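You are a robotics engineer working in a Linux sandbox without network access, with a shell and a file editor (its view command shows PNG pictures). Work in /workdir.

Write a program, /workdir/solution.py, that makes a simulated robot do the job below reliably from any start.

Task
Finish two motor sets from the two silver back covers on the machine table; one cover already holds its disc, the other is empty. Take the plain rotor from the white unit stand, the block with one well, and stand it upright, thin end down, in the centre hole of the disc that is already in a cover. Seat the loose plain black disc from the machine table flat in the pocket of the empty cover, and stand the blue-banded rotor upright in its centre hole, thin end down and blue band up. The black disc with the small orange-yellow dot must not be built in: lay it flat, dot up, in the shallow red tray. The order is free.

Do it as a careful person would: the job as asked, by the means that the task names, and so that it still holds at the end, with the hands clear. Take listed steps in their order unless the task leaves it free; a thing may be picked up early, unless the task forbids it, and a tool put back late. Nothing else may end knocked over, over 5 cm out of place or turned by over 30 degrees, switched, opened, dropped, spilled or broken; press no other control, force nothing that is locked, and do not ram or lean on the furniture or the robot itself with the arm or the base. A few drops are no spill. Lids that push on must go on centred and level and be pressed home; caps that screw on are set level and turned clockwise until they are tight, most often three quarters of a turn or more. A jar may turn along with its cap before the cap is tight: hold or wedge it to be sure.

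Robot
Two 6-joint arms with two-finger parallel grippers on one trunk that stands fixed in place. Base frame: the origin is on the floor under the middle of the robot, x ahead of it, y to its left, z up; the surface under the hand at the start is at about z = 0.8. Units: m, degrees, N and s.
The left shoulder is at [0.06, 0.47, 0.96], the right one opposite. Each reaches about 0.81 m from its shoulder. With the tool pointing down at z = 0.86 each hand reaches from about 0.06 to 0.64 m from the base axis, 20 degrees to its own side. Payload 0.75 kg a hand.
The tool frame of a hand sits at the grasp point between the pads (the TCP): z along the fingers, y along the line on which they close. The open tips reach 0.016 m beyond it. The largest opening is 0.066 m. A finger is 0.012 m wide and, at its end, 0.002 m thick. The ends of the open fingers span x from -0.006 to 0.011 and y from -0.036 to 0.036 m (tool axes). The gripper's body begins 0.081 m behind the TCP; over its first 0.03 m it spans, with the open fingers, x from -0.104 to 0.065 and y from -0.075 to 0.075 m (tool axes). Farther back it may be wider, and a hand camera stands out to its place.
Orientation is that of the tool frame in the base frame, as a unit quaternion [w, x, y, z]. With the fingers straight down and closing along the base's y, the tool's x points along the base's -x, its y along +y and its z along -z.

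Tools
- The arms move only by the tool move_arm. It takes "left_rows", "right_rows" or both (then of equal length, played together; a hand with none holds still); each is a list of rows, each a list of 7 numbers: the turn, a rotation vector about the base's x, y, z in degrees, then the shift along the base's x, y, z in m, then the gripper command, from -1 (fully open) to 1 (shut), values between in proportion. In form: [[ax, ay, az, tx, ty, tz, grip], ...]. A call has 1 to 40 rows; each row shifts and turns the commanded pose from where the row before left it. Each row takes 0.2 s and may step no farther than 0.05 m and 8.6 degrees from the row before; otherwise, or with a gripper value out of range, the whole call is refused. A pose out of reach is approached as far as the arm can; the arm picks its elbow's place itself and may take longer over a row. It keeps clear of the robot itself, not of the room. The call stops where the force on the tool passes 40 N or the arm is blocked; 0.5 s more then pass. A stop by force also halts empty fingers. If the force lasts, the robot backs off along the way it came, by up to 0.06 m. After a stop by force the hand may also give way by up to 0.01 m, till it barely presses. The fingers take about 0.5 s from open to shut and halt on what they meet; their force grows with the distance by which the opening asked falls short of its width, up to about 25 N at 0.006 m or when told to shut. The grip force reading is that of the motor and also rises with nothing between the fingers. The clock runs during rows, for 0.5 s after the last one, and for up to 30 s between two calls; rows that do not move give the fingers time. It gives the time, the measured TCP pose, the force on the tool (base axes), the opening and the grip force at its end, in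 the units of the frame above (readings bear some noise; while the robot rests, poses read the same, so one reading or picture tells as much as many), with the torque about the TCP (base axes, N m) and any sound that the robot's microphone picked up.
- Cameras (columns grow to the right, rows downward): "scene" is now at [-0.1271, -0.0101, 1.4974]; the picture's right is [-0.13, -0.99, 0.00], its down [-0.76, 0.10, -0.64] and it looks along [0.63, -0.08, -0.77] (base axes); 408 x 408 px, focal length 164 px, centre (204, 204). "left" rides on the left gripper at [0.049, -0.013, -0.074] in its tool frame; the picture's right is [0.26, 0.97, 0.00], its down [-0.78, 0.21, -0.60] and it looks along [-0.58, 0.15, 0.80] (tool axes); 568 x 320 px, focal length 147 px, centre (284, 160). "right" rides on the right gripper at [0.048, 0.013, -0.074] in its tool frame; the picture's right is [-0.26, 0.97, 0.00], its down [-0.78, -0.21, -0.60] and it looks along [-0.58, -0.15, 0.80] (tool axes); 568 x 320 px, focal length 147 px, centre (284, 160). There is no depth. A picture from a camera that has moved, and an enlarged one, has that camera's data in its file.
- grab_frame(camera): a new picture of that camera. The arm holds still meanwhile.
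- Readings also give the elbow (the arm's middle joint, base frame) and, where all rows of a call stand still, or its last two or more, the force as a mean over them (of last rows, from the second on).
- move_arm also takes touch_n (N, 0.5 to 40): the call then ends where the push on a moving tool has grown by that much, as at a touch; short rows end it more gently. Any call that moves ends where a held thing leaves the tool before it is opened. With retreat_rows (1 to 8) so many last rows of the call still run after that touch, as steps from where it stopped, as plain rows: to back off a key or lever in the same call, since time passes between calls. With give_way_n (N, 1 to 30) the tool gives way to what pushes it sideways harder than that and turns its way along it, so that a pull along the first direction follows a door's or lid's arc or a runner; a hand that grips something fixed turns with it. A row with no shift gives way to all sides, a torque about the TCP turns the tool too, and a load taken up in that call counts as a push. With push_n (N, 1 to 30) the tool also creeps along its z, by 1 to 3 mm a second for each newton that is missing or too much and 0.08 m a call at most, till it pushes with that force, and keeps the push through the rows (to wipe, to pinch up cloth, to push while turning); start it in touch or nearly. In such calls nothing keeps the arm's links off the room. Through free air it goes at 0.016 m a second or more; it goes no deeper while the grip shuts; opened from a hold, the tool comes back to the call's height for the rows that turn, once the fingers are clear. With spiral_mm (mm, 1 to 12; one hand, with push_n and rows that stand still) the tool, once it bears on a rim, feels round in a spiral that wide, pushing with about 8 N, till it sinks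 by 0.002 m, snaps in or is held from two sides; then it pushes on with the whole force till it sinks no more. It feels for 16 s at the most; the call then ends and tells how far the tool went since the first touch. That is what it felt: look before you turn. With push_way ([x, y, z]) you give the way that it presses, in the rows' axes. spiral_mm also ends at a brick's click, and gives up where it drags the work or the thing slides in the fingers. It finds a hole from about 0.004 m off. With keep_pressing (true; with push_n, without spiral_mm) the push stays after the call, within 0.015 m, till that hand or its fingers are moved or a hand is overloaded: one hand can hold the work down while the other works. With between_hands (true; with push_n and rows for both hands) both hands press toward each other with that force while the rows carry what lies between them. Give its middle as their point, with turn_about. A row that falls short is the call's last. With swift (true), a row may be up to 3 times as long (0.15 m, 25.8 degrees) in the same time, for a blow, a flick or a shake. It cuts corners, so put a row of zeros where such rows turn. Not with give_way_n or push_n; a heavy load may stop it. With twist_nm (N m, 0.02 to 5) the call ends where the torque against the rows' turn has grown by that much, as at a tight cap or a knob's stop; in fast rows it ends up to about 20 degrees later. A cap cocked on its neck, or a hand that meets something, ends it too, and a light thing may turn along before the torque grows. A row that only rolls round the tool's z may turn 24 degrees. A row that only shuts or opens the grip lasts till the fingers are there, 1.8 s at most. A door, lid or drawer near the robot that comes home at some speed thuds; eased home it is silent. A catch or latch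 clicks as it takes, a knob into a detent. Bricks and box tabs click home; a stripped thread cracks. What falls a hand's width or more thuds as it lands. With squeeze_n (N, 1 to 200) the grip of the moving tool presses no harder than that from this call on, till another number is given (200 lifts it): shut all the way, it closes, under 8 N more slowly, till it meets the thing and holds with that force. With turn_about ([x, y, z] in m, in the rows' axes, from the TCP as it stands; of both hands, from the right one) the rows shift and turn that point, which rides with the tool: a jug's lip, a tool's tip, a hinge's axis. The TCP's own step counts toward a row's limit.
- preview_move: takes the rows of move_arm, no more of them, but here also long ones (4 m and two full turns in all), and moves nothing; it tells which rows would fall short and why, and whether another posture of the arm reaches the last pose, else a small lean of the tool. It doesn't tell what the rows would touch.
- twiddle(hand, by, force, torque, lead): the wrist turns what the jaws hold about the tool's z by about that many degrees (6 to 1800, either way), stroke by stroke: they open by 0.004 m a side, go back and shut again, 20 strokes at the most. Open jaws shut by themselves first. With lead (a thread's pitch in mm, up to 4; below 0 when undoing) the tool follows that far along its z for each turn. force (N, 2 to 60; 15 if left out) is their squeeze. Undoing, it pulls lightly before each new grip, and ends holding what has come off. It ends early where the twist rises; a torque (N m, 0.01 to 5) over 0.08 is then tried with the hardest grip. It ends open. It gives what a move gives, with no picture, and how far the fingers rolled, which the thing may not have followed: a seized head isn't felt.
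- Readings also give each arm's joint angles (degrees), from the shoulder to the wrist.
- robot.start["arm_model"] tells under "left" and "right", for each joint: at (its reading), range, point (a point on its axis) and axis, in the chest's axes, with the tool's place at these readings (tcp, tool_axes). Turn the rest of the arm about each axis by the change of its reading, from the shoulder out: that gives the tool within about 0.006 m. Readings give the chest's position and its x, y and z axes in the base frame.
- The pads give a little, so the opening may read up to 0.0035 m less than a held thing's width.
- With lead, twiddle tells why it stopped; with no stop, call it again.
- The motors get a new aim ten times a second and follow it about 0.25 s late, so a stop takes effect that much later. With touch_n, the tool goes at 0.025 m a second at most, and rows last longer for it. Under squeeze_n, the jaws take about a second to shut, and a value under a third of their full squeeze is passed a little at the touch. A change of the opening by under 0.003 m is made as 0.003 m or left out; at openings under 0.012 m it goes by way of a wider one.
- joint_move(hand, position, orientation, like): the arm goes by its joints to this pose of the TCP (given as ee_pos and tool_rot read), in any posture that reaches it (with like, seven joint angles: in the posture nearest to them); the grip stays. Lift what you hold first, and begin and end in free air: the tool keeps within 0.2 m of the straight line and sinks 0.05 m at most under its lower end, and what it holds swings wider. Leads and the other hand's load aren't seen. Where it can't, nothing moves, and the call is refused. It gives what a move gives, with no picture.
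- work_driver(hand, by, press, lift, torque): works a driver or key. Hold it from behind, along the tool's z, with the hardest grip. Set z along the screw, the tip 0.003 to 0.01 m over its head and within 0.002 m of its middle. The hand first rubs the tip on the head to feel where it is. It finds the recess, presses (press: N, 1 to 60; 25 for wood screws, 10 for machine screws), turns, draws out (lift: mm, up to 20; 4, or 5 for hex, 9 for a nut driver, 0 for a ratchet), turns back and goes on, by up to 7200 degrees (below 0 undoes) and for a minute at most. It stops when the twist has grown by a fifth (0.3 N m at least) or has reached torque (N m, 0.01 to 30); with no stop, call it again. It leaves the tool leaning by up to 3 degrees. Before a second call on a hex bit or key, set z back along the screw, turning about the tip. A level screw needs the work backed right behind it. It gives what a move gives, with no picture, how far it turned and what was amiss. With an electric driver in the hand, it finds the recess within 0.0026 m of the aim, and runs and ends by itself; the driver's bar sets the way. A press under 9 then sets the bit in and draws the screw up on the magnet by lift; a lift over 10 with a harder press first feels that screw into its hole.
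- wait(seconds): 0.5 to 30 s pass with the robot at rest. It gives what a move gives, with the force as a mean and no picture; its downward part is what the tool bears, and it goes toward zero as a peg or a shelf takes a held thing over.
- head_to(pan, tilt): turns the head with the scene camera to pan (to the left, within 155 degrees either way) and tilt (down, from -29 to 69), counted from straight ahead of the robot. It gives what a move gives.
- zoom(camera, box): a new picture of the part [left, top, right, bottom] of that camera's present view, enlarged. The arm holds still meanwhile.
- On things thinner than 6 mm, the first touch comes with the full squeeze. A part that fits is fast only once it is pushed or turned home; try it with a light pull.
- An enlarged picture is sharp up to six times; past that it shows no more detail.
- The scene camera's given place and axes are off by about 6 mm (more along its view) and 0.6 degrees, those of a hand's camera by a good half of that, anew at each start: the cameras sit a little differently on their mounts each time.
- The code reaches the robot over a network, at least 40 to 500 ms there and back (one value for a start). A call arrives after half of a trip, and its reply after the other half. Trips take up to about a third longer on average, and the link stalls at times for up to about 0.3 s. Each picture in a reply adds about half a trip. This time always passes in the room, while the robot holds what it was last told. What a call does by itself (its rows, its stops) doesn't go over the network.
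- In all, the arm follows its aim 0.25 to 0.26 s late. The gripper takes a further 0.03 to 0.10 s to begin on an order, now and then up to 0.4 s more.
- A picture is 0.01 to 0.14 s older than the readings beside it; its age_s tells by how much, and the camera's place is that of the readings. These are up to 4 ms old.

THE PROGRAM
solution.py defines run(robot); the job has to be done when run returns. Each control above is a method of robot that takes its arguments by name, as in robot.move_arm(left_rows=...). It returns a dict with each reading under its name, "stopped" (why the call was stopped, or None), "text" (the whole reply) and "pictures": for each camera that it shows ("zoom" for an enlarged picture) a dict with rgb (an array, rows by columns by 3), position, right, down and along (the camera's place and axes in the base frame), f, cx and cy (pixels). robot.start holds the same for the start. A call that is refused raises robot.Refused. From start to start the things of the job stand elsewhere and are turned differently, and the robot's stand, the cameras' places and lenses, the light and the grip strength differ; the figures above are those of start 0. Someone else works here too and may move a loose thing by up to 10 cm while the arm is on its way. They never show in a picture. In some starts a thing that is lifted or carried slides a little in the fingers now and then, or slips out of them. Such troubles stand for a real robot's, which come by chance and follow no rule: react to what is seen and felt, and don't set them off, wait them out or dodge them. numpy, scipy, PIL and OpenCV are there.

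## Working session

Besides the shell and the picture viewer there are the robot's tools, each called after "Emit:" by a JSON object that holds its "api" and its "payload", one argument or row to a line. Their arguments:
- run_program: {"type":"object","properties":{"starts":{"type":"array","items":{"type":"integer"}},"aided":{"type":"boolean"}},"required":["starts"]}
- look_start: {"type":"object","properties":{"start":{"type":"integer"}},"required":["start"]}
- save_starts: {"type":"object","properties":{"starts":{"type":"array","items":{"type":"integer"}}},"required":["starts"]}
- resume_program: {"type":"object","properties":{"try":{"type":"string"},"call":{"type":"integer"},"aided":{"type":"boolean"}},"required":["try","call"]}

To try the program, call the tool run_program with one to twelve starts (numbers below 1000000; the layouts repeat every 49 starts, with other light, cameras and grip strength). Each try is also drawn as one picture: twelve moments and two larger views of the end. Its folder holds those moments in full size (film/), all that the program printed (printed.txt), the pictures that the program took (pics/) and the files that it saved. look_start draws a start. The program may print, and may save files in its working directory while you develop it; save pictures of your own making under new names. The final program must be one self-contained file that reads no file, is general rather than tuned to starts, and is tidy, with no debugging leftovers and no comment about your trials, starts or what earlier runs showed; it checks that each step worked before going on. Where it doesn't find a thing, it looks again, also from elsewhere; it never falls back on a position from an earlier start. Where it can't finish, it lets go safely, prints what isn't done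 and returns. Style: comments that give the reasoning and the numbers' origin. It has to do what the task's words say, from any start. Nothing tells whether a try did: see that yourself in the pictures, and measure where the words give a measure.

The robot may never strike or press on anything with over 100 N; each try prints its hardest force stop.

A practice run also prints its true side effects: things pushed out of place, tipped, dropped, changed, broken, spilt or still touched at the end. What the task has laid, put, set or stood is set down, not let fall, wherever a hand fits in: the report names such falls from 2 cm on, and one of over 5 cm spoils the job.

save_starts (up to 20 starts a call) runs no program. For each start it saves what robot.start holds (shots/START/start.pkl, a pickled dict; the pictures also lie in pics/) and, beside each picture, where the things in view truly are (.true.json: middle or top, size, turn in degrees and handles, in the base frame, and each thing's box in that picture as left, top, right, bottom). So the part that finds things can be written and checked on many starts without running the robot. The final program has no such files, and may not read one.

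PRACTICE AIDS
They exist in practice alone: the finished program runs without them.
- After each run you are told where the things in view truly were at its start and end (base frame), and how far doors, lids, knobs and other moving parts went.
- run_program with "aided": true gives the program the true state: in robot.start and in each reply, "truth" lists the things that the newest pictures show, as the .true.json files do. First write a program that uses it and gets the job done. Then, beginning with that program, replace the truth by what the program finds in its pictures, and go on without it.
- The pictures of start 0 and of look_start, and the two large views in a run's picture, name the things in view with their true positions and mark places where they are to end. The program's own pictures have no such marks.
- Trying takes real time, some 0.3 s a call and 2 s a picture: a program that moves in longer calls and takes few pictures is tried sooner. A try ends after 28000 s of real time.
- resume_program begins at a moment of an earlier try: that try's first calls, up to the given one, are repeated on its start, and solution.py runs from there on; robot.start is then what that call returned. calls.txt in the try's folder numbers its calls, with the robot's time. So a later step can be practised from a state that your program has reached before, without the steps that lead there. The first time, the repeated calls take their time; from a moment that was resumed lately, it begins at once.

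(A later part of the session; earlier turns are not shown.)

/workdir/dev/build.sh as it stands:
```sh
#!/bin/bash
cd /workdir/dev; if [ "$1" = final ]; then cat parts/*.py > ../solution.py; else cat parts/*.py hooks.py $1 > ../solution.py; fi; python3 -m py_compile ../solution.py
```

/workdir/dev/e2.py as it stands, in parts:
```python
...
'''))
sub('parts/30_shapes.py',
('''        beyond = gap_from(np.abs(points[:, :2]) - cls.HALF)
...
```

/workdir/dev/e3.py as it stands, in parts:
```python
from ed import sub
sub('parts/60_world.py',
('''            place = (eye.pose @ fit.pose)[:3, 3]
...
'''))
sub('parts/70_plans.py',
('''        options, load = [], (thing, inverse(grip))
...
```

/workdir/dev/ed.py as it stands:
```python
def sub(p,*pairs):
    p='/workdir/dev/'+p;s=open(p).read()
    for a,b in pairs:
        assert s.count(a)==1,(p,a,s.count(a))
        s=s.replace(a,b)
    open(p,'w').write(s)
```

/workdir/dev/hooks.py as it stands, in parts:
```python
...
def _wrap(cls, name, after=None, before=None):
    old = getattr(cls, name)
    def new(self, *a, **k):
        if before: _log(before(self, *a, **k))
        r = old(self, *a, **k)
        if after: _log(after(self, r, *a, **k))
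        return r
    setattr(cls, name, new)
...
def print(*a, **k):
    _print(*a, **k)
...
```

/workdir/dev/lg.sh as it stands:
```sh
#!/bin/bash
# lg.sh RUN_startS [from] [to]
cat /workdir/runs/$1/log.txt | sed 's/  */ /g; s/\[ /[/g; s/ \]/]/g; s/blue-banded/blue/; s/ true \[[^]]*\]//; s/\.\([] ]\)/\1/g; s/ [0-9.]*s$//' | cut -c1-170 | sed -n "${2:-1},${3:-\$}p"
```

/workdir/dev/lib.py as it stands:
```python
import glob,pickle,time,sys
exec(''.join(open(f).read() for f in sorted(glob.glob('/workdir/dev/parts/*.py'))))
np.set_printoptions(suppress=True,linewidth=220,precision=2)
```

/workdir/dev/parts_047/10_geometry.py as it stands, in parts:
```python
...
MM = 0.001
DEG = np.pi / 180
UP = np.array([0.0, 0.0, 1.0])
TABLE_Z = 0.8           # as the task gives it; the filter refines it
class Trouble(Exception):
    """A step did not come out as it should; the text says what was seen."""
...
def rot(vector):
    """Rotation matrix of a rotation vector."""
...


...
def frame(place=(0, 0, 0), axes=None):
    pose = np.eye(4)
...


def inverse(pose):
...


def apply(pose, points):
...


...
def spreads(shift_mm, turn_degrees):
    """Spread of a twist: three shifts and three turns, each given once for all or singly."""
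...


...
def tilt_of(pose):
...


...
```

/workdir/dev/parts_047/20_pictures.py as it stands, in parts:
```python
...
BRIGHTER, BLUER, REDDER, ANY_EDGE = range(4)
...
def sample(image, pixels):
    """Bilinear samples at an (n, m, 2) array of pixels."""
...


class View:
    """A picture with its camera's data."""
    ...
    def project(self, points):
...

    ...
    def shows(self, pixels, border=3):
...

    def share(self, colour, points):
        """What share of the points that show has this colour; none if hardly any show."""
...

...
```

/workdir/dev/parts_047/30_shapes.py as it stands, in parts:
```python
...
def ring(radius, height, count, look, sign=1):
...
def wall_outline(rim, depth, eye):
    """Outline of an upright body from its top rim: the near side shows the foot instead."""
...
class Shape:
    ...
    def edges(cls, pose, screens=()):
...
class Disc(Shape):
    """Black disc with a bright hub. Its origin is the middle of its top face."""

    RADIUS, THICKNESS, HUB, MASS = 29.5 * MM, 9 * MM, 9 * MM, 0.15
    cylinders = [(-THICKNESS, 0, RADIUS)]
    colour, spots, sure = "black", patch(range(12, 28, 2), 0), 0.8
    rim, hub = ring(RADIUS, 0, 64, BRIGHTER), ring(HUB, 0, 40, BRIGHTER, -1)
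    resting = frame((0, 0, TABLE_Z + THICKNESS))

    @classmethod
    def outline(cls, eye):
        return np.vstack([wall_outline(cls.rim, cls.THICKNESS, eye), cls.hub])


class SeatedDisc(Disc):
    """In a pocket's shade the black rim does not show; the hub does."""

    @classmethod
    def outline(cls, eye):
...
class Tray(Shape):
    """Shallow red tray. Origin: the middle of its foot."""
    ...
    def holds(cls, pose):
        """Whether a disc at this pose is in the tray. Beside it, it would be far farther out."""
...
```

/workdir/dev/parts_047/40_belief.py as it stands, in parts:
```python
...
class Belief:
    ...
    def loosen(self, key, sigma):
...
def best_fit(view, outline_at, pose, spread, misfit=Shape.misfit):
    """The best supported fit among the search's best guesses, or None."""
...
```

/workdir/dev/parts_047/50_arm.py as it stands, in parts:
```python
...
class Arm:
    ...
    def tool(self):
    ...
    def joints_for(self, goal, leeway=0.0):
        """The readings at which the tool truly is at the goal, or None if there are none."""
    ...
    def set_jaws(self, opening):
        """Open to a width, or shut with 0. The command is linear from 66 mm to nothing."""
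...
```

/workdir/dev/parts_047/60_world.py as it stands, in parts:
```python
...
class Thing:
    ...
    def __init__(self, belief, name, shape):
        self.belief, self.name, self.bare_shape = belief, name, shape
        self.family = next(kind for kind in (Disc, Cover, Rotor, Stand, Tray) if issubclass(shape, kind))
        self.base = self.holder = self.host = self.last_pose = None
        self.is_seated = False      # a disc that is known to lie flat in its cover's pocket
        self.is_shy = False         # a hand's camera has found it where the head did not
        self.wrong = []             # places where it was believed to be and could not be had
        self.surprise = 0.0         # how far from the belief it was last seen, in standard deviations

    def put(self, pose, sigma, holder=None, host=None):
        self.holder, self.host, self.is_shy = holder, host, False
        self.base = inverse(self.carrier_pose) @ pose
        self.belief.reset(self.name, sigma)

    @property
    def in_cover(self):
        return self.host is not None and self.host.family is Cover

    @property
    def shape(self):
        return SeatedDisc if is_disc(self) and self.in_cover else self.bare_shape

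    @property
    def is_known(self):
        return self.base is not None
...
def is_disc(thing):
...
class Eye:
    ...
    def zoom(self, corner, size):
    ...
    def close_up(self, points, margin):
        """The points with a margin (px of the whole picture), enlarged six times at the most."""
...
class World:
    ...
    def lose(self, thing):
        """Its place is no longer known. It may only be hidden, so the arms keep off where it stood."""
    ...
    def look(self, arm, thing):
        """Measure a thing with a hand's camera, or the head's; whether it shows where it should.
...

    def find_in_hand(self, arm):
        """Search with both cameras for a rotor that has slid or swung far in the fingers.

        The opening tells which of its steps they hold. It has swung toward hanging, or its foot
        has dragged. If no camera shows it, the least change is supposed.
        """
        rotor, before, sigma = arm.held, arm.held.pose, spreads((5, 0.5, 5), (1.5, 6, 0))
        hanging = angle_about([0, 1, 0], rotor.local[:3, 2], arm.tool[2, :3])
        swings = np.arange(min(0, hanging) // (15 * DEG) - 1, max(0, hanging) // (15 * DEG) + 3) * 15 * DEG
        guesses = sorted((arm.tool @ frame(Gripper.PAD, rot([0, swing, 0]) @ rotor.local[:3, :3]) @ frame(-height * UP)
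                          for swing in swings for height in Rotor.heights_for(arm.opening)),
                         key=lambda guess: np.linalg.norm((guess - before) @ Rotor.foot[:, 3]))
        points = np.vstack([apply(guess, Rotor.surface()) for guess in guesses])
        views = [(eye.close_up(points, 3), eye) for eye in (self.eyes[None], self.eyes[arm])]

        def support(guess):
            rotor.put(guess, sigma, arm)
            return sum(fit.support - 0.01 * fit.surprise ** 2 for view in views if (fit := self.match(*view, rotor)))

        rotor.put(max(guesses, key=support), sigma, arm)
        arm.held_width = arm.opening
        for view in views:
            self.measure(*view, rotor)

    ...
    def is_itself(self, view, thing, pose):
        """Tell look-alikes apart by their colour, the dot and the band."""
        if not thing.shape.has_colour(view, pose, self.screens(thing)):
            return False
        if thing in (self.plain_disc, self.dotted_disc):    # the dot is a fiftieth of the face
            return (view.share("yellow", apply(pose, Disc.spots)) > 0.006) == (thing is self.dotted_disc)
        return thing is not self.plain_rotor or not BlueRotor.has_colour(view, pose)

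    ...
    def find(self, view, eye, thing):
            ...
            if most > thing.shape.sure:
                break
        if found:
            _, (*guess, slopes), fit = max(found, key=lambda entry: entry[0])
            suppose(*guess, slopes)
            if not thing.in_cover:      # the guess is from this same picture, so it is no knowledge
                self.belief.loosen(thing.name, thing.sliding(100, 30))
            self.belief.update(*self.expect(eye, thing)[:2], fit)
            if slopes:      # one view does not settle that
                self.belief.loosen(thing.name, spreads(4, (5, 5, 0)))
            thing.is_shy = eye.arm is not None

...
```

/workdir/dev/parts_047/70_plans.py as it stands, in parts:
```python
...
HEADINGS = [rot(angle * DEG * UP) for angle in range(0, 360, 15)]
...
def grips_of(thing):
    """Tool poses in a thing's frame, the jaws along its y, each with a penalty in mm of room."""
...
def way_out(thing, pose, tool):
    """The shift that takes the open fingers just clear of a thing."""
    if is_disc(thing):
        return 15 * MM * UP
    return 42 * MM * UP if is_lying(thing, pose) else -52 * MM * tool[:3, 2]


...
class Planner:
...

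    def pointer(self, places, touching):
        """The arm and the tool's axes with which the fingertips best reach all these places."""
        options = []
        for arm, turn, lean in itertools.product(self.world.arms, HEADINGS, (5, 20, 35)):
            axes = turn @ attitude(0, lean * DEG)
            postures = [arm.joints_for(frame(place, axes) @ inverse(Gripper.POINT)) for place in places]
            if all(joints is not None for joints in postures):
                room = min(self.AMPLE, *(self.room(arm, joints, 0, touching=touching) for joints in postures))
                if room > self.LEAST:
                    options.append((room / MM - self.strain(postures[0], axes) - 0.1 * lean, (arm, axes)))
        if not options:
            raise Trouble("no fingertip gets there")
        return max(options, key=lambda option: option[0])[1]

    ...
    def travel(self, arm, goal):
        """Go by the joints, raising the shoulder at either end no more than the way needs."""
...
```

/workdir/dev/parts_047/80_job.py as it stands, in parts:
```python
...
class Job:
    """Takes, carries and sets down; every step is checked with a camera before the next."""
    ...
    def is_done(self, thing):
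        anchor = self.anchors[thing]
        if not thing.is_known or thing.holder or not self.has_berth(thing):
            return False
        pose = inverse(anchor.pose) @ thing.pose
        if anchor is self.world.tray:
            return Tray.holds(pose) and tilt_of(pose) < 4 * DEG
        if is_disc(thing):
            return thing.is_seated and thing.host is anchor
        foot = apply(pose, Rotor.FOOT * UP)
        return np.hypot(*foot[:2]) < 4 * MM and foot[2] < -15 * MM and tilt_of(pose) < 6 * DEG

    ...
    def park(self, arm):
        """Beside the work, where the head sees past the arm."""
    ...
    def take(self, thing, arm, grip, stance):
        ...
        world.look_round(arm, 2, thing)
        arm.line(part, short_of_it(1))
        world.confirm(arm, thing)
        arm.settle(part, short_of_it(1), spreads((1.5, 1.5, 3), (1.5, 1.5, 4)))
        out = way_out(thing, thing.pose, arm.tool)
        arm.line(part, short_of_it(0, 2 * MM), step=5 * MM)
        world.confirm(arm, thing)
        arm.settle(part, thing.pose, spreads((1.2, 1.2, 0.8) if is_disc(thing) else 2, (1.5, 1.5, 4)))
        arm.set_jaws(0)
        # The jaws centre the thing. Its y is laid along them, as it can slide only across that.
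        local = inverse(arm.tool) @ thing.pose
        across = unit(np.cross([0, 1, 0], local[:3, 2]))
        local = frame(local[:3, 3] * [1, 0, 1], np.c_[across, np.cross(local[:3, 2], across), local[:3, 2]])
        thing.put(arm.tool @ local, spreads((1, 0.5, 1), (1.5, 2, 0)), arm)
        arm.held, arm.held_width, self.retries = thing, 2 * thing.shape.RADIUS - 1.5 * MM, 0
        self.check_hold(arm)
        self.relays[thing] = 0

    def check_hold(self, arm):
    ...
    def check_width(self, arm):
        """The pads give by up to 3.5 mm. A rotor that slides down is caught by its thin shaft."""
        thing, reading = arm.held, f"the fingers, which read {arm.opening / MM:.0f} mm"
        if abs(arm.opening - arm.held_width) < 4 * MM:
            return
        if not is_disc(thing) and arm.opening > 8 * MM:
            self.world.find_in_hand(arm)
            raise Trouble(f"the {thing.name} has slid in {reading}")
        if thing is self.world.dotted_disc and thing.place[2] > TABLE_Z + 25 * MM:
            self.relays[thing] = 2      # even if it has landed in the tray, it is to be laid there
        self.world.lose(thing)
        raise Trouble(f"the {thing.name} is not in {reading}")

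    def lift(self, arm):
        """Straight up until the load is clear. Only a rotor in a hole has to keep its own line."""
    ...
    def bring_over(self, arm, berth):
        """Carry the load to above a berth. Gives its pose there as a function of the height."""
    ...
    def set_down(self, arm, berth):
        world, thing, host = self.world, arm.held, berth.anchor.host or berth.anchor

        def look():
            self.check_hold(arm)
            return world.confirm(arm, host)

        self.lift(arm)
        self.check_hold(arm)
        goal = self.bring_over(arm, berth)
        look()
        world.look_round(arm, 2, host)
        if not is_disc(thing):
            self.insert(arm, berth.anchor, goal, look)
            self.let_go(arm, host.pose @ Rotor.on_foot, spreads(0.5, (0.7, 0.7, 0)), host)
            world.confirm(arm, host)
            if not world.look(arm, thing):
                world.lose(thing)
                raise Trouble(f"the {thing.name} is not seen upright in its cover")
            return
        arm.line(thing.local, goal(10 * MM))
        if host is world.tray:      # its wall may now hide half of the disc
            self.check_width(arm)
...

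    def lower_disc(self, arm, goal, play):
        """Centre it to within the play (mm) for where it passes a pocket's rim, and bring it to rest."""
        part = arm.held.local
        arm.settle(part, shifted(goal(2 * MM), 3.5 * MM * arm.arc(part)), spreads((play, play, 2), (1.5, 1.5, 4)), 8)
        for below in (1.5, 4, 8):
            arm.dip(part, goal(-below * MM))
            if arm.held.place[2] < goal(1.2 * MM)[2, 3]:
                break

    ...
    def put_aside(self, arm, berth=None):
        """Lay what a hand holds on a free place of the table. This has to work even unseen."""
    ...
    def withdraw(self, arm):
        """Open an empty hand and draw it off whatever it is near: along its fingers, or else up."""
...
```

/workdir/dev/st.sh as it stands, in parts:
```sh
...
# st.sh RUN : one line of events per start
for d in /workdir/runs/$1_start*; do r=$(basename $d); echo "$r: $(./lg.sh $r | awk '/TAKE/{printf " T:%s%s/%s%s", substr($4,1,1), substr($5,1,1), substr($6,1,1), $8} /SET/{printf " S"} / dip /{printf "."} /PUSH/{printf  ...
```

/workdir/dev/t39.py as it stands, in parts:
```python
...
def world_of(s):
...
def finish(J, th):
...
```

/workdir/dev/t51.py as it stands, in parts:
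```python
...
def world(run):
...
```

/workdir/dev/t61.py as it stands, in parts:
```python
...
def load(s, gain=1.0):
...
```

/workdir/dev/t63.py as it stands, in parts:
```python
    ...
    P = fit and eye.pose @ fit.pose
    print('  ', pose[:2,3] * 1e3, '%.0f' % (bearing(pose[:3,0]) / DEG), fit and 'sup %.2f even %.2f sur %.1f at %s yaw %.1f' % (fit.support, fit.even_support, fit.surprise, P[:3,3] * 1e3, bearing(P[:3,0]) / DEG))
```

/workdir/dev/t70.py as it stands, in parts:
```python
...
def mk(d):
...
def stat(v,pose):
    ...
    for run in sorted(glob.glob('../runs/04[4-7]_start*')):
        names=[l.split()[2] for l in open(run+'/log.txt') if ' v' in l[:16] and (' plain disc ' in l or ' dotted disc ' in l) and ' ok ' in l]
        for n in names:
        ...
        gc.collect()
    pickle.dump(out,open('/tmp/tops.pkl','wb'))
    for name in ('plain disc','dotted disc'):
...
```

```bash
cd /workdir/dev; cat > t71.py <<'EOF'
from t70 import *
import json
from PIL import Image
out=pickle.load(open('/tmp/tops.pkl','rb'))
for name in ('plain disc','dotted disc'):
    for scene in (0,1):
        a=np.array([o[5:] for o in out if o[2]==name and (o[3]=='scene')==scene])
        if len(a): print(name,scene,len(a),'diff',np.percentile(a[:,2]-a[:,1],[0,1,10,50,90,100]))
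# underside: fit the flipped disc in every picture of 113 that shows it
P='../runs/047_start113/pics/'
for f in sorted(glob.glob(P+'*zoom.png')):
    n=int(f[len(P):len(P)+3])
    if n<115: continue
    j=json.load(open(f[:-4]+'.json')); j['rgb']=np.array(Image.open(f).convert('RGB')); v=View(j)
    pose=inverse(v.read_pose)@frame((0.478,-0.015,0.811))
    if pose[2,3]<0.05 or not v.shows(v.project(pose[None,:3,3]),10)[0]: continue
    fit=best_fit(v,lambda p:Disc.edges(p),pose,np.diag(spreads((12,12,12),4)**2))
    if fit: print(n,'f',v.f,'sup %.2f'%fit.support,'mm/px %.2f'%(fit.pose[2,3]/v.f*1e3),(v.read_pose@fit.pose)[:3,3]*1e3,np.array(stat(v,fit.pose) or 0))
EOF
OMP_NUM_THREADS=1 python3 t71.py
```

```text
plain disc 0 345 diff [ 27.73  49.94 110.14 139.26 176.91 266.01]
dotted disc 0 432 diff [ 18.7   50.01 107.18 149.6  238.3  316.41]
145 f 362.6 sup 1.00 mm/px 0.63 [460.46 -10.51 803.59] [ 14.85  19.8   19.58 338.  ]
149 f 588.4 sup 0.99 mm/px 0.39 [460.15 -10.11 804.64] [ 18.09  23.94  23.94 342.  ]
181 f 177.0 sup 0.45 mm/px 0.88 [463.25  -2.78 798.45] [ 69.22 201.86 194.28 480.  ]
182 f 500.2 sup 0.38 mm/px 0.31 [463.3   -3.45 799.04] [ 70.36 217.27 216.11 480.  ]
183 f 602.4 sup 0.31 mm/px 0.23 [479.56 -27.71 827.04] [126.36 215.45 214.09 293.  ]
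187 f 180.4 sup 0.38 mm/px 0.84 [482.72 -18.66 815.38] [ 92.03 166.99 166.57 480.  ]
188 f 492.6 sup 0.23 mm/px 0.29 [480.09 -27.71 820.75] [ 99.38 176.67 176.25 480.  ]
189 f 963.3 sup 0.93 mm/px 0.94 [472.39 -11.5  814.57] [ 31.83  35.21  34.88 480.  ]
200 f 216.0 sup 0.29 mm/px 0.95 [493.7  -10.35 845.97] [125.   152.5  152.08 480.  ]
201 f 309.7 sup 0.33 mm/px 0.71 [497.31   4.46 842.92] [120.82 157.68 157.68 480.  ]
203 f 422.4 sup 0.23 mm/px 0.84 [467.99  -4.44 788.92] [ 77.59 188.3  187.31 480.  ]
204 f 883.1 sup 0.21 mm/px 0.39 [465.79 -12.4  795.4 ] [102.91 266.86 266.86 480.  ]
213 f 588.4 sup 0.25 mm/px 0.58 [485.18  -4.69 848.71] [103.02 256.71 256.71 480.  ]
222 f 371.6 sup 0.63 mm/px 0.96 [471.73 -26.37 825.99] [ 11.46 193.49 192.71 480.  ]
223 f 882.2 sup 0.64 mm/px 0.40 [470.37 -25.36 827.12] [ 14.82 225.89 225.3  480.  ]
267 f 399.6 sup 1.00 mm/px 0.56 [460.33 -10.1  804.45] [ 15.04  19.25  19.05 305.  ]
272 f 588.4 sup 0.99 mm/px 0.38 [460.08  -9.91 804.98] [ 18.14  24.28  23.51 309.  ]
295 f 424.0 sup 0.23 mm/px 0.85 [468.8   -1.7  787.07] [ 76.26 193.51 189.46 480.  ]
296 f 881.4 sup 0.22 mm/px 0.39 [466.76 -13.19 798.68] [101.   255.   253.67 480.  ]
305 f 588.4 sup 0.28 mm/px 0.61 [468.27  -3.72 787.95] [106.4  282.64 280.42 326.  ]
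313 f 378.4 sup 0.63 mm/px 0.95 [470.13 -26.67 824.91] [ 11.74 191.74 190.7  480.  ]
314 f 883.1 sup 0.65 mm/px 0.40 [470.22 -25.35 826.69] [ 13.58 226.16 224.5  480.  ]
```

```bash
cd /workdir/dev; cat > t72.py <<'EOF'
from t70 import *
out=[o for o in pickle.load(open('/tmp/tops.pkl','rb')) if o[4] and o[3]!='scene']
res=[]
for o in out:
    d=pickle.load(open(f'../runs/{o[0]}/{o[1]}.pkl','rb')); v=mk(d)
    b=sample(cv2.blur(v.rgb,(3,3)),v.project(apply(d['fit'],Disc.spots))[None]).mean(2)[0]
    s=np.sort(b)
    res.append((s[-1]-np.median(b), s[-2]-np.median(b), np.percentile(b,95)-np.median(b), np.median(b), o[5], o[0],o[1],o[2]))
res.sort()
for r in res[:8]: print(np.array(r[:5]),r[5:])
a=np.array([r[:5] for r in res]); print(len(a)); print(np.percentile(a,[0,1,10,50,90,99,100],axis=0))
res.sort(key=lambda r:-r[2])
for r in res[:6]: print(np.array(r[:5]),r[5:])
EOF
OMP_NUM_THREADS=1 python3 t72.py
```

```text
[74.   72.33 25.33 60.67  0.58] ('047_start111', 'v070', 'dotted disc')
[74.33 70.33 18.23 55.    0.52] ('044_start88', 'v059', 'dotted disc')
[76.83 67.83 18.52 63.5   0.48] ('047_start121', 'v069', 'dotted disc')
[77.5  77.17 17.6  66.17  0.48] ('044_start65', 'v072', 'dotted disc')
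[78.67 71.33 26.25 84.67  0.63] ('045_start1', 'v040', 'dotted disc')
[82.17 81.17 24.5  85.17  0.53] ('047_start116', 'v074', 'dotted disc')
[82.33 79.33 22.35 35.33  0.47] ('046_start102', 'v064', 'dotted disc')
[82.83 72.83 22.5  83.17  0.58] ('047_start121', 'v071', 'dotted disc')
413
[[ 74.    58.5    4.67   7.17   0.18]
 [ 79.09  64.67   5.38   9.51   0.18]
 [102.7   88.     9.67  25.53   0.19]
 [142.83 119.5   17.2   42.     0.22]
 [184.4  157.33  34.34  70.63   0.51]
 [201.28 181.27  57.57 108.78   0.63]
 [211.67 206.    73.03 117.     0.69]]
[174.67 164.67  73.03  19.33   0.62] ('045_start80', 'v046', 'dotted disc')
[162.67 156.67  70.73  18.     0.54] ('045_start80', 'v041', 'dotted disc')
[124.33 119.67  59.67  79.33   0.46] ('047_start118', 'v072', 'dotted disc')
[119.83 118.17  58.18  88.83   0.56] ('047_start118', 'v074', 'dotted disc')
[116.33 113.33  57.67  70.33   0.19] ('047_start118', 'v070', 'dotted disc')
[93.83 91.5  56.83 89.83  0.65] ('046_start98', 'v085', 'dotted disc')
```

```bash
cd /workdir/dev; cat > e1.py <<'EOF'
from ed import sub
sub('parts/30_shapes.py',
('''    rim, hub = ring(RADIUS, 0, 64, BRIGHTER), ring(HUB, 0, 40, BRIGHTER, -1)
    resting = frame((0, 0, TABLE_Z + THICKNESS))
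''','''    rim, hub = ring(RADIUS, 0, 64, BRIGHTER), ring(HUB, 0, 40, BRIGHTER, -1)
    resting, underside = frame((0, 0, TABLE_Z + THICKNESS)), frame(-THICKNESS * UP, rot([np.pi, 0, 0]))
'''),
('''        return np.vstack([wall_outline(cls.rim, cls.THICKNESS, eye), cls.hub])

''','''        return np.vstack([wall_outline(cls.rim, cls.THICKNESS, eye), cls.hub])

    @classmethod
    def has_dot(cls, view, pose):
        return view.share("yellow", apply(pose, cls.spots)) > 0.006     # it is a fiftieth of the face

'''))
sub('parts/60_world.py',
('''        self.is_shy = False         # a hand's camera has found it where the head did not
''','''        self.is_shy = False         # a hand's camera has found it where the head did not
        self.may_be_flipped = False     # a disc that has fallen, until its proper face is seen
'''),
('''    @property
    def in_cover(self):
''','''    def flip(self):
        """Count a held disc's other face as its top."""
        self.put(self.pose @ Disc.underside, spreads(0.5, 0.5), self.holder)

    @property
    def in_cover(self):
'''),
('''    def find_in_hand(self, arm):
''','''    def is_face_up(self, arm):
        """Whether a held disc shows the face with the two screws. They stand out by 70 grey
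        levels or more; the underside is plain black."""
        eye, spots = self.eyes[arm], apply(arm.held.pose, Disc.spots)
        view = eye.close_up(spots, 10)
        specks = cv2.subtract(cv2.blur(view.rgb, (3, 3)), cv2.medianBlur(view.rgb, 31))
        return sample(specks, view.project(apply(inverse(eye.pose), spots))[None]).mean(2).max() > 35

    def find_in_hand(self, arm):
'''),
('''        if thing in (self.plain_disc, self.dotted_disc):    # the dot is a fiftieth of the face
            return (view.share("yellow", apply(pose, Disc.spots)) > 0.006) == (thing is self.dotted_disc)
''','''        if thing is self.plain_disc:
            return not Disc.has_dot(view, pose)
        if thing is self.dotted_disc:   # dot down, it is the disc that is left over
            return Disc.has_dot(view, pose) or thing.may_be_flipped and self.plain_disc.is_known
'''),
('''            if slopes:      # one view does not settle that
                self.belief.loosen(thing.name, spreads(4, (5, 5, 0)))
''','''            if thing is self.dotted_disc:       # on its dot it slopes by 4 degrees
                slopes |= (thing.may_be_flipped := not Disc.has_dot(view, fit.pose))
            if slopes:      # one view does not settle that
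                self.belief.loosen(thing.name, spreads(4, (5, 5, 0)))
'''.replace('''                slopes |= (thing.may_be_flipped := not Disc.has_dot(view, fit.pose))
''','''                thing.may_be_flipped = not Disc.has_dot(view, fit.pose)
                slopes = slopes or thing.may_be_flipped
''')))
sub('parts/70_plans.py',
('''        return 15 * MM * UP
''','''        return 15 * MM * pose[:3, 2]
'''),
('''    def pointer(self, places, touching):
''','''    def meeting(self, giver, taker):
        """Where one hand best holds a disc on edge for the other: its pose, and the taker's grip
        and stance on its underside. Their jaws cross, and the lower it is held the better."""
        disc, grip = giver.held, grips_of(giver.held)[1][0]
        on_edge = rot([-np.sign(giver.chain.shoulder[1]) * np.pi / 2, 0, 0])
        places = itertools.product(self.world.front + np.array([0.1, 0.17]), (-0.1, 0, 0.1), (0.93, 0.98, 1.03))
        options = []
        for place, turn in itertools.product(places, HEADINGS):
            pose = frame(place, on_edge @ turn)
            giving = self.merit(giver, disc, pose, inverse(disc.local), 0, (), False)
            for stance in (frame(axes=turn) for turn in HEADINGS[6::12] if giving > -np.inf):
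                taking = self.merit(taker, disc, pose @ Disc.underside @ stance, grip, 0, (), True)
                options.append((min(giving, taking) - 40 * place[2], pose, stance))
        merit, pose, stance = max(options, key=lambda option: option[0], default=(-np.inf, None, None))
        if merit == -np.inf:
            raise Trouble("the hands have no room to meet")
        return pose, grip, stance

    def pointer(self, places, touching):
'''))
sub('parts/80_job.py',
('''            return Tray.holds(pose) and tilt_of(pose) < 4 * DEG
''','''            return Tray.holds(pose) and tilt_of(pose) < 4 * DEG and not thing.may_be_flipped
'''),
('''        arm.set_jaws(0)
        # The jaws centre the thing.''','''        arm.set_jaws(0)
        if thing.holder:
            if arm.opening < 2 * Disc.RADIUS - 5.5 * MM:
                raise Trouble(f"the {arm.side} hand has missed the {thing.name}")
            thing.holder.held, thing.may_be_flipped = None, False
        # The jaws centre the thing.'''),
('''        if thing is self.world.dotted_disc and thing.place[2] > TABLE_Z + 25 * MM:
            self.relays[thing] = 2      # even if it has landed in the tray, it is to be laid there
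''','''        if is_disc(thing) and thing.place[2] > TABLE_Z + 25 * MM:
            thing.may_be_flipped = True
            if thing is self.world.dotted_disc:
                self.relays[thing] = 2      # even if it has landed in the tray, it is to be laid there
'''),
('''        self.lift(arm)
        self.check_hold(arm)
        goal = self.bring_over(arm, berth)
        look()
''','''        self.lift(arm)
        self.check_hold(arm)
        if thing.may_be_flipped and not world.is_face_up(arm):
            return self.turn_over(arm)
        thing.may_be_flipped = False
        goal = self.bring_over(arm, berth)
        look()
'''),
('''    def lower_disc(self, arm, goal, play):
''','''    def turn_over(self, giver):
        """Hand a disc that has fallen face down to the other hand, which takes it from beneath."""
        disc, taker = giver.held, next(arm for arm in self.world.arms if arm is not giver)
        pose, grip, stance = self.planner.meeting(giver, taker)
        self.planner.travel(giver, pose @ inverse(disc.local))
        self.check_hold(giver)
        disc.flip()
        try:
            self.take(disc, taker, grip, stance)
        finally:
            if giver.held:
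                disc.flip()
            empty = taker if giver.held else giver
            self.withdraw(empty)
            self.park(empty)

    def lower_disc(self, arm, goal, play):
'''))
EOF
python3 e1.py; cat t39.py | head -60
```

```text
# plans on the true layouts
from t25 import *
import json
def world_of(s):
    st = pickle.load(open(f'../shots/{s}/start.pkl','rb')); J = Job(type('R', (), dict(start=st, Refused=Exception))); W = J.world
    T = json.load(open(glob.glob(f'../shots/{s}/**/*scene*.true.json', recursive=True)[0])); T = T if isinstance(T, list) else T['things']
    by = lambda n: [t for t in T if t['name'] == n]
    blue = by('blue banded rotor'); covers = sorted(by('back cover'), key=lambda t: -t['centre'][1]); discs = sorted(by('inertia disc'), key=lambda t: -t['centre'][2])
    if not (blue and len(covers) == 2 and len(discs) == 2 and by('test disc') and by('red reject tray')): return None
    off = np.array([blue[0]['centre'][0] - .455, blue[0]['centre'][1] + .253, 0])
    def put(th, c, yaw=0): th.put(frame((c[0], c[1], 0), rot(yaw * DEG * UP)) @ th.family.resting, np.zeros(6))
    put(W.stand, off + (.477, .065, 0)); put(W.tray, by('red reject tray')[0]['top'], by('red reject tray')[0]['yaw'])
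    put(W.filled_cover, covers[0]['centre'], covers[0]['yaw']); put(W.empty_cover, covers[1]['centre'], covers[1]['yaw'])
    put(W.plain_disc, discs[1]['centre']); put(W.dotted_disc, by('test disc')[0]['centre']); put(W.blue_rotor, off + (.442, -.253, 0))
    W.built_in_disc.put(W.filled_cover.pose @ Cover.seat, np.zeros(6), host=W.filled_cover); W.plain_rotor.put(W.stand.pose @ Stand.seat, np.zeros(6))
    return J
def finish(J, th):
    W = J.world
    if th is W.plain_rotor: th.put(W.filled_cover.pose @ Rotor.on_foot, np.zeros(6), host=W.filled_cover)
    if th is W.plain_disc: th.put(W.empty_cover.pose @ Cover.seat, np.zeros(6), host=W.empty_cover); th.is_seated = True
    if th is W.dotted_disc: th.put(shifted(W.tray.pose, .013 * UP), np.zeros(6), host=W.tray)
def describe(J, th):
    P = J.planner; t = time.process_time(); berth = J.berth_of(th); plan = P.plan(th, berth)
    if not plan: return 'NONE %.0fs' % (time.process_time() - t)
    (arm, grip, stance), spare = plan
    tk = P.best_stance(arm, th, th.pose, grip)[0]; se, ch = P.best_choice(arm, th, grip, spare or berth); ov = lambda p: arm.overload(arm.joints_for(p @ grip), th)
    return '%s%d %.0f/%.0f' % (arm.side[0], np.arccos(-grip[2, 2]) / DEG + .5, tk, se) + (' ov %.1f/%.1f' % (ov(th.pose @ stance), ov((spare or berth).pose(ch))) if th.family is Rotor else '') + (' d%s' % (P.way_in(arm, th, th.pose, grip)[1][:2] * 1e3).round() if is_lying(th, th.pose) else '') + (' VIA %s %.0fs' % (spare.poses[0][:2, 2:].T.ravel(), time.process_time() - t) if spare else '')
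if __name__ == '__main__':
  for s in range(int(sys.argv[1]), 40, 2):
    J = world_of(s)
    if not J: continue
    row = []
    for th in J.anchors: row.append(describe(J, th)); finish(J, th)
    print(s, ' | '.join(row), flush=True)
```

```bash
cd /workdir/dev; cat > t73.py <<'EOF'
from t39 import *
for s in (0,5,13,22,31):
    J=world_of(s)
    if not J: continue
    W=J.world; finish(J,W.plain_rotor); finish(J,W.plain_disc); d=W.dotted_disc
    for giver in W.arms:
        taker=[a for a in W.arms if a is not giver][0]
        for k in (0,1,3,4):
            grip=grips_of(d)[k][0]; d.put(giver.tool@inverse(grip),np.zeros(6),giver); giver.held=d
            t=time.process_time(); pose,g,st=J.planner.meeting(giver,taker); t=time.process_time()-t
            a=pose@grip; b=pose@Disc.underside@st@g
            print(s,giver.side,k,'front %.2f'%W.front,pose[:3,3],'m %.1f %.1f'%(J.planner.merit(giver,d,pose,grip,0,(),False),J.planner.merit(taker,d,pose@Disc.underside@st,g,0,(),True)),'q',(giver.joints_for(a)/DEG).round(),(taker.joints_for(b)/DEG).round(),'x',a[:3,0],b[:3,0],'%.1fs'%t)
            giver.held=None
EOF
OMP_NUM_THREADS=1 python3 t73.py
```

```text
0 right 0 front 0.27 [ 0.37 -0.1   0.93] m 10.4 11.0 q [ 29.  28. 125. 121.  75. -67.] [ 50.  37.  89. 110.  42.  51.] x [-1.    0.09 -0.  ] [-0.   -0.26  0.97] 3.4s
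0 right 1 front 0.27 [ 0.37 -0.1   0.93] m 10.2 10.2 q [ 33.  23. 131. 134.  67. -57.] [ 48.  39.  86. 105.  46.  70.] x [-0.93  0.26  0.25] [ 0.25 -0.26  0.93] 3.1s
0 right 3 front 0.27 [0.37 0.   0.93] m 8.3 9.3 q [ 39.  32.  88.  71.  60. 106.] [ 45.  27. 117. 139.  53. -38.] x [0.41 0.57 0.71] [-0.84 -0.26  0.48] 2.0s
0 right 4 front 0.27 [ 0.44 -0.1   0.98] m 12.0 10.1 q [30. 18. 91. 48. 55. 98.] [ 48.  39.  86. 139.  43. -58.] x [0.   0.71 0.71] [-0.97 -0.26  0.  ] 1.6s
0 left 0 front 0.27 [0.37 0.   0.93] m 10.2 11.1 q [ 42.  34. 111. 132.  65. -65.] [ 40.  27. 109. 110.  52.  42.] x [-1.   -0.09 -0.  ] [0.   0.26 0.97] 2.5s
0 left 1 front 0.27 [ 0.37 -0.1   0.93] m 10.2 10.3 q [ 49.  40.  84. 105.  45.  71.] [ 32.  22. 132. 132.  68. -57.] x [ 0.25 -0.26  0.93] [-0.93  0.26  0.25] 2.2s
0 left 3 front 0.27 [ 0.44 -0.1   0.93] m 11.7 10.3 q [ 47.  46.  59.  55.  44. 106.] [ 26.  31. 119. 127.  70. -66.] x [-0.   -0.57  0.82] [-0.97  0.26  0.  ] 1.7s
0 left 4 front 0.27 [ 0.44 -0.1   0.93] m 11.8 10.3 q [ 48.  49.  48.  36.  53. 124.] [ 26.  31. 119. 127.  70. -66.] x [-0.   -0.71  0.71] [-0.97  0.26  0.  ] 1.5s
```

```bash
cd /workdir/dev; cat >> hooks.py <<'EOF'
_wrap(Job, 'turn_over', lambda s, r, a: 'TURNED', lambda s, a: 'TURN %s %s' % (a.held.name, a.side))
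_wrap(World, 'is_face_up', lambda s, r, a: 'FACEUP %s' % r)
EOF
cat > x_flip.py <<'EOF'
_FLIPS = {'dotted disc', 'plain disc'}
_set_down = Job.set_down
def _sd(self, arm, berth):
    thing = arm.held
    if thing.name not in _FLIPS: return _set_down(self, arm, berth)
    self.lift(arm); self.turn_over(arm); _FLIPS.discard(thing.name)
    self.put_aside(thing.holder); self.world.lose(thing); thing.last_pose = None; thing.may_be_flipped = True
    raise Trouble('provoked')
Job.set_down = _sd
EOF
sed -i 's|/ASIDE/{printf " ASIDE"}|/ASIDE/{printf " ASIDE"} /TURN /{printf " TURN"}|' st.sh; ./build.sh x_flip.py
```

```text
(no output)
```

Emit:
{"api": "run_program", "payload": {
  "starts": [0,5],
  "aided": true
}}

```text
start 0: the program ran to its end; ended at 1270 s after 595 calls; force stops 5, the hardest at 40 N; side effects: none; picture: runs/048_start0/film.png
truly, at the start (base frame, m): rotor middle [0.477, 0.065, 0.912], turned -90.0 degrees; inertia disc bore top [0.415, 0.23, 0.798], turned -102.0 degrees; inertia disc middle [0.358, -0.09, 0.804], turned -128.0 degrees; back cover pocket top [0.466, -0.138, 0.813], turned -85.0 degrees; blue banded rotor middle [0.455, -0.253, 0.82], turned -90.0 degrees; inertia disc bore top [0.358, -0.09, 0.785], turned 55.0 degrees; test disc middle [0.353, 0.067, 0.806], turned 76.0 degrees; red reject tray top [0.658, -0.267, 0.803], turned 90.0 degrees; white unit stand middle [0.477, 0.065, 0.834], turned -90.0 degrees; inertia disc middle [0.415, 0.23, 0.817], turned -90.0 degrees; back cover middle [0.415, 0.23, 0.812], turned -90.0 degrees; back cover middle [0.466, -0.138, 0.812], turned -83.0 degrees; press power switch middle [0.576, 0.25, 0.844], turned to 90.0 degrees (shut 0.0, open 90.0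); red emergency stop middle [0.615, 0.195, 0.858], slid to 0.0 (shut 0.0, open 0.008); counter reset button middle [0.572, 0.3, 0.839], slid to -0.0 (shut 0.0, open 0.004); green rack middle [0.595, 0.01, 0.811], turned -90.0 degrees
truly, at the end (base frame, m): rotor middle [0.412, 0.234, 0.88], turned -29.0 degrees; inertia disc bore top [0.412, 0.234, 0.798], turned -102.0 degrees; inertia disc middle [0.402, -0.126, 0.817], turned -99.0 degrees; back cover pocket top [0.466, -0.138, 0.813], turned -85.0 degrees; blue banded rotor middle [0.465, -0.138, 0.88], turned 84.0 degrees; inertia disc bore top [0.394, -0.126, 0.834], turned 78.0 degrees; test disc middle [0.466, -0.138, 0.818], turned 94.0 degrees; red reject tray top [0.658, -0.267, 0.803], turned 90.0 degrees; bench scale tare button middle [0.324, -0.505, 0.819], slid to -0.0 (shut 0.0, open 0.002); bench scale middle [0.41, -0.45, 0.809], turned -90.0 degrees; gauge measure button middle [0.345, -0.668, 0.842], slid to -0.0 (shut 0.0, open 0.004); inertia disc middle [0.412, 0.234, 0.817], turned -90.0 degrees; back cover middle [0.411, 0.233, 0.812], turned -90.0 degrees; press button middle [0.572, 0.35, 0.839], slid to -0.0 (shut 0.0, open 0.004); gauge probe middle [0.4, -0.744, 0.955], slid to -0.0 (shut 0.0, open 0.06); arbor press ram middle [0.66, -0.45, 1.123], slid to 0.0 (shut 0.0, open 0.039)
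truly, parts that move: press power switch turns from 0 (shut) to 90 (open) degrees: 90 at the start, 90 to 90 on the way, 90 at the end; red emergency stop slides from 0 (shut) to 8 (open) mm: 0 at the start, 0 to 0 on the way, 0 at the end; counter reset button slides from 0 (shut) to 4 (open) mm: -0 at the start, -0 to -0 on the way, -0 at the end; bench scale tare button slides from 0 (shut) to 2 (open) mm: -0 at the start, -0 to -0 on the way, -0 at the end; gauge measure button slides from 0 (shut) to 4 (open) mm: -0 at the start, -0 to -0 on the way, -0 at the end; gauge probe slides from 0 (shut) to 60 (open) mm: -0 at the start, -0 to -0 on the way, -0 at the end; press button slides from 0 (shut) to 4 (open) mm: -0 at the start, -0 to -0 on the way, -0 at the end; arbor press ram slides from 0 (shut) to 39 (open) mm: 0 at the start, 0 to 0 on the way, 0 at the end
the right arm has no clear way
the right arm has no clear way
the right arm has no clear way
the right arm has no clear way
the right arm has no clear way
the right arm has no clear way
the right arm has no clear way
the right arm has no clear way
the right arm has no clear way
the right arm has no clear way
the right arm has no clear way
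the right arm has no clear way
the right arm has no clear way
the right arm has no clear way
the right arm has no clear way
the left arm stopped: stopped in row 32 (left hand): the force on the tool passed its limit at 40 N (the readings are from after the stop); the commanded pose is now the measured one
the left arm stopped: stopped in row 7 (left hand): the force on the tool passed its limit at 40 N (the readings are from after the stop); the commanded pose is now the measured one
the left arm stopped: stopped in row 8 (left hand): the force on the tool passed its limit at 40 N (the readings are from after the stop); the commanded pose is now the measured one
the left arm has no clear way
the left hand cannot set the dotted disc down there
the left hand cannot set the dotted disc down there
the left hand cannot set the dotted disc down there
the left hand cannot set the dotted disc down there
the left arm has no clear way
the left arm has no clear way
the left arm has no clear way
the plain disc is not in the fingers, which read 0 mm
the left arm has no clear way
the left hand cannot set the plain disc down there
the left hand cannot set the plain disc down there
the left hand cannot set the plain disc down there
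the left hand cannot set the plain disc down there
the left arm has no clear way
the left arm has no clear way
the left arm has no clear way
Not done: the dotted disc is not seen in place in the tray.

start 5: the program ran to its end; ended at 727 s after 409 calls; force stops 2, the hardest at 40 N; side effects: none; picture: runs/048_start5/film.png
truly, at the start (base frame, m): rotor middle [0.527, 0.015, 0.912], turned -90.0 degrees; inertia disc bore top [0.465, 0.18, 0.798], turned -102.0 degrees; inertia disc middle [0.352, -0.256, 0.804], turned -44.0 degrees; back cover pocket top [0.52, -0.155, 0.813], turned 84.0 degrees; blue banded rotor middle [0.505, -0.302, 0.82], turned -90.0 degrees; inertia disc bore top [0.352, -0.256, 0.785], turned 139.0 degrees; test disc middle [0.419, -0.114, 0.806], turned -130.0 degrees; red reject tray top [0.72, -0.264, 0.803], turned 16.0 degrees; back cover middle [0.52, -0.155, 0.812], turned 86.0 degrees; top drawer middle [0.486, 0.576, 0.637], slid to 0.0 (shut 0.0, open 0.34); white unit stand middle [0.527, 0.015, 0.834], turned -90.0 degrees
truly, at the end (base frame, m): rotor middle [0.473, 0.175, 0.88], turned -108.0 degrees; inertia disc bore top [0.473, 0.175, 0.798], turned -101.0 degrees; inertia disc middle [0.521, -0.155, 0.817], turned -142.0 degrees; back cover pocket top [0.52, -0.155, 0.813], turned 84.0 degrees; blue banded rotor middle [0.521, -0.154, 0.88], turned 68.0 degrees; inertia disc bore top [0.521, -0.155, 0.798], turned 41.0 degrees; test disc middle [0.699, -0.27, 0.81], turned 126.0 degrees; red reject tray top [0.72, -0.264, 0.803], turned 16.0 degrees; bench scale tare button middle [0.374, -0.555, 0.819], slid to -0.0 (shut 0.0, open 0.002); bench scale middle [0.46, -0.5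, 0.809], turned -90.0 degrees; gauge measure button middle [0.395, -0.718, 0.842], slid to -0.0 (shut 0.0, open 0.004); inertia disc middle [0.473, 0.175, 0.817], turned -89.0 degrees; back cover middle [0.474, 0.174, 0.812], turned -89.0 degrees; arbor press ram middle [0.71, -0.5, 1.123], slid to 0.0 (shut 0.0, open 0.039); back cover middle [0.52, -0.155, 0.812], turned 86.0 degrees; press power switch middle [0.626, 0.2, 0.844], turned to 90.0 degrees (shut 0.0, open 90.0)
truly, parts that move: top drawer slides from 0 (shut) to 340 (open) mm: 0 at the start, 0 to 0 on the way, 0 at the end; gauge measure button slides from 0 (shut) to 4 (open) mm: -0 at the start, -0 to -0 on the way, -0 at the end; arbor press ram slides from 0 (shut) to 39 (open) mm: 0 at the start, 0 to 0 on the way, 0 at the end; arbor press lever turns from 0 (shut) to 90 (open) degrees: -0 at the start, -0 to -0 on the way, -0 at the end; bench scale tare button slides from 0 (shut) to 2 (open) mm: -0 at the start, -0 to -0 on the way, -0 at the end; press power switch turns from 0 (shut) to 90 (open) degrees: 90 at the start, 90 to 90 on the way, 90 at the end; index button slides from 0 (shut) to 4 (open) mm: -0 at the start, -0 to -0 on the way, -0 at the end; back button slides from 0 (shut) to 4 (open) mm: -0 at the start, -0 to -0 on the way, -0 at the end
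the right arm has no clear way
the right arm has no clear way
the right arm has no clear way
the right arm has no clear way
the right arm has no clear way
provoked
the right arm has no clear way
the right arm has no clear way
the right arm has no clear way
the right arm has no clear way
the right arm has no clear way
the left arm has no clear way
the left hand cannot set the dotted disc down there
the left hand cannot set the dotted disc down there
the left hand cannot set the dotted disc down there
the left hand cannot set the dotted disc down there
the left arm has no clear way
the left arm has no clear way
the left arm has no clear way
the left hand cannot set the plain disc down there
the left hand cannot set the plain disc down there
the left hand cannot set the plain disc down there
the left hand cannot set the plain disc down there
the left arm has no clear way
the left arm has no clear way
the left arm has no clear way
```

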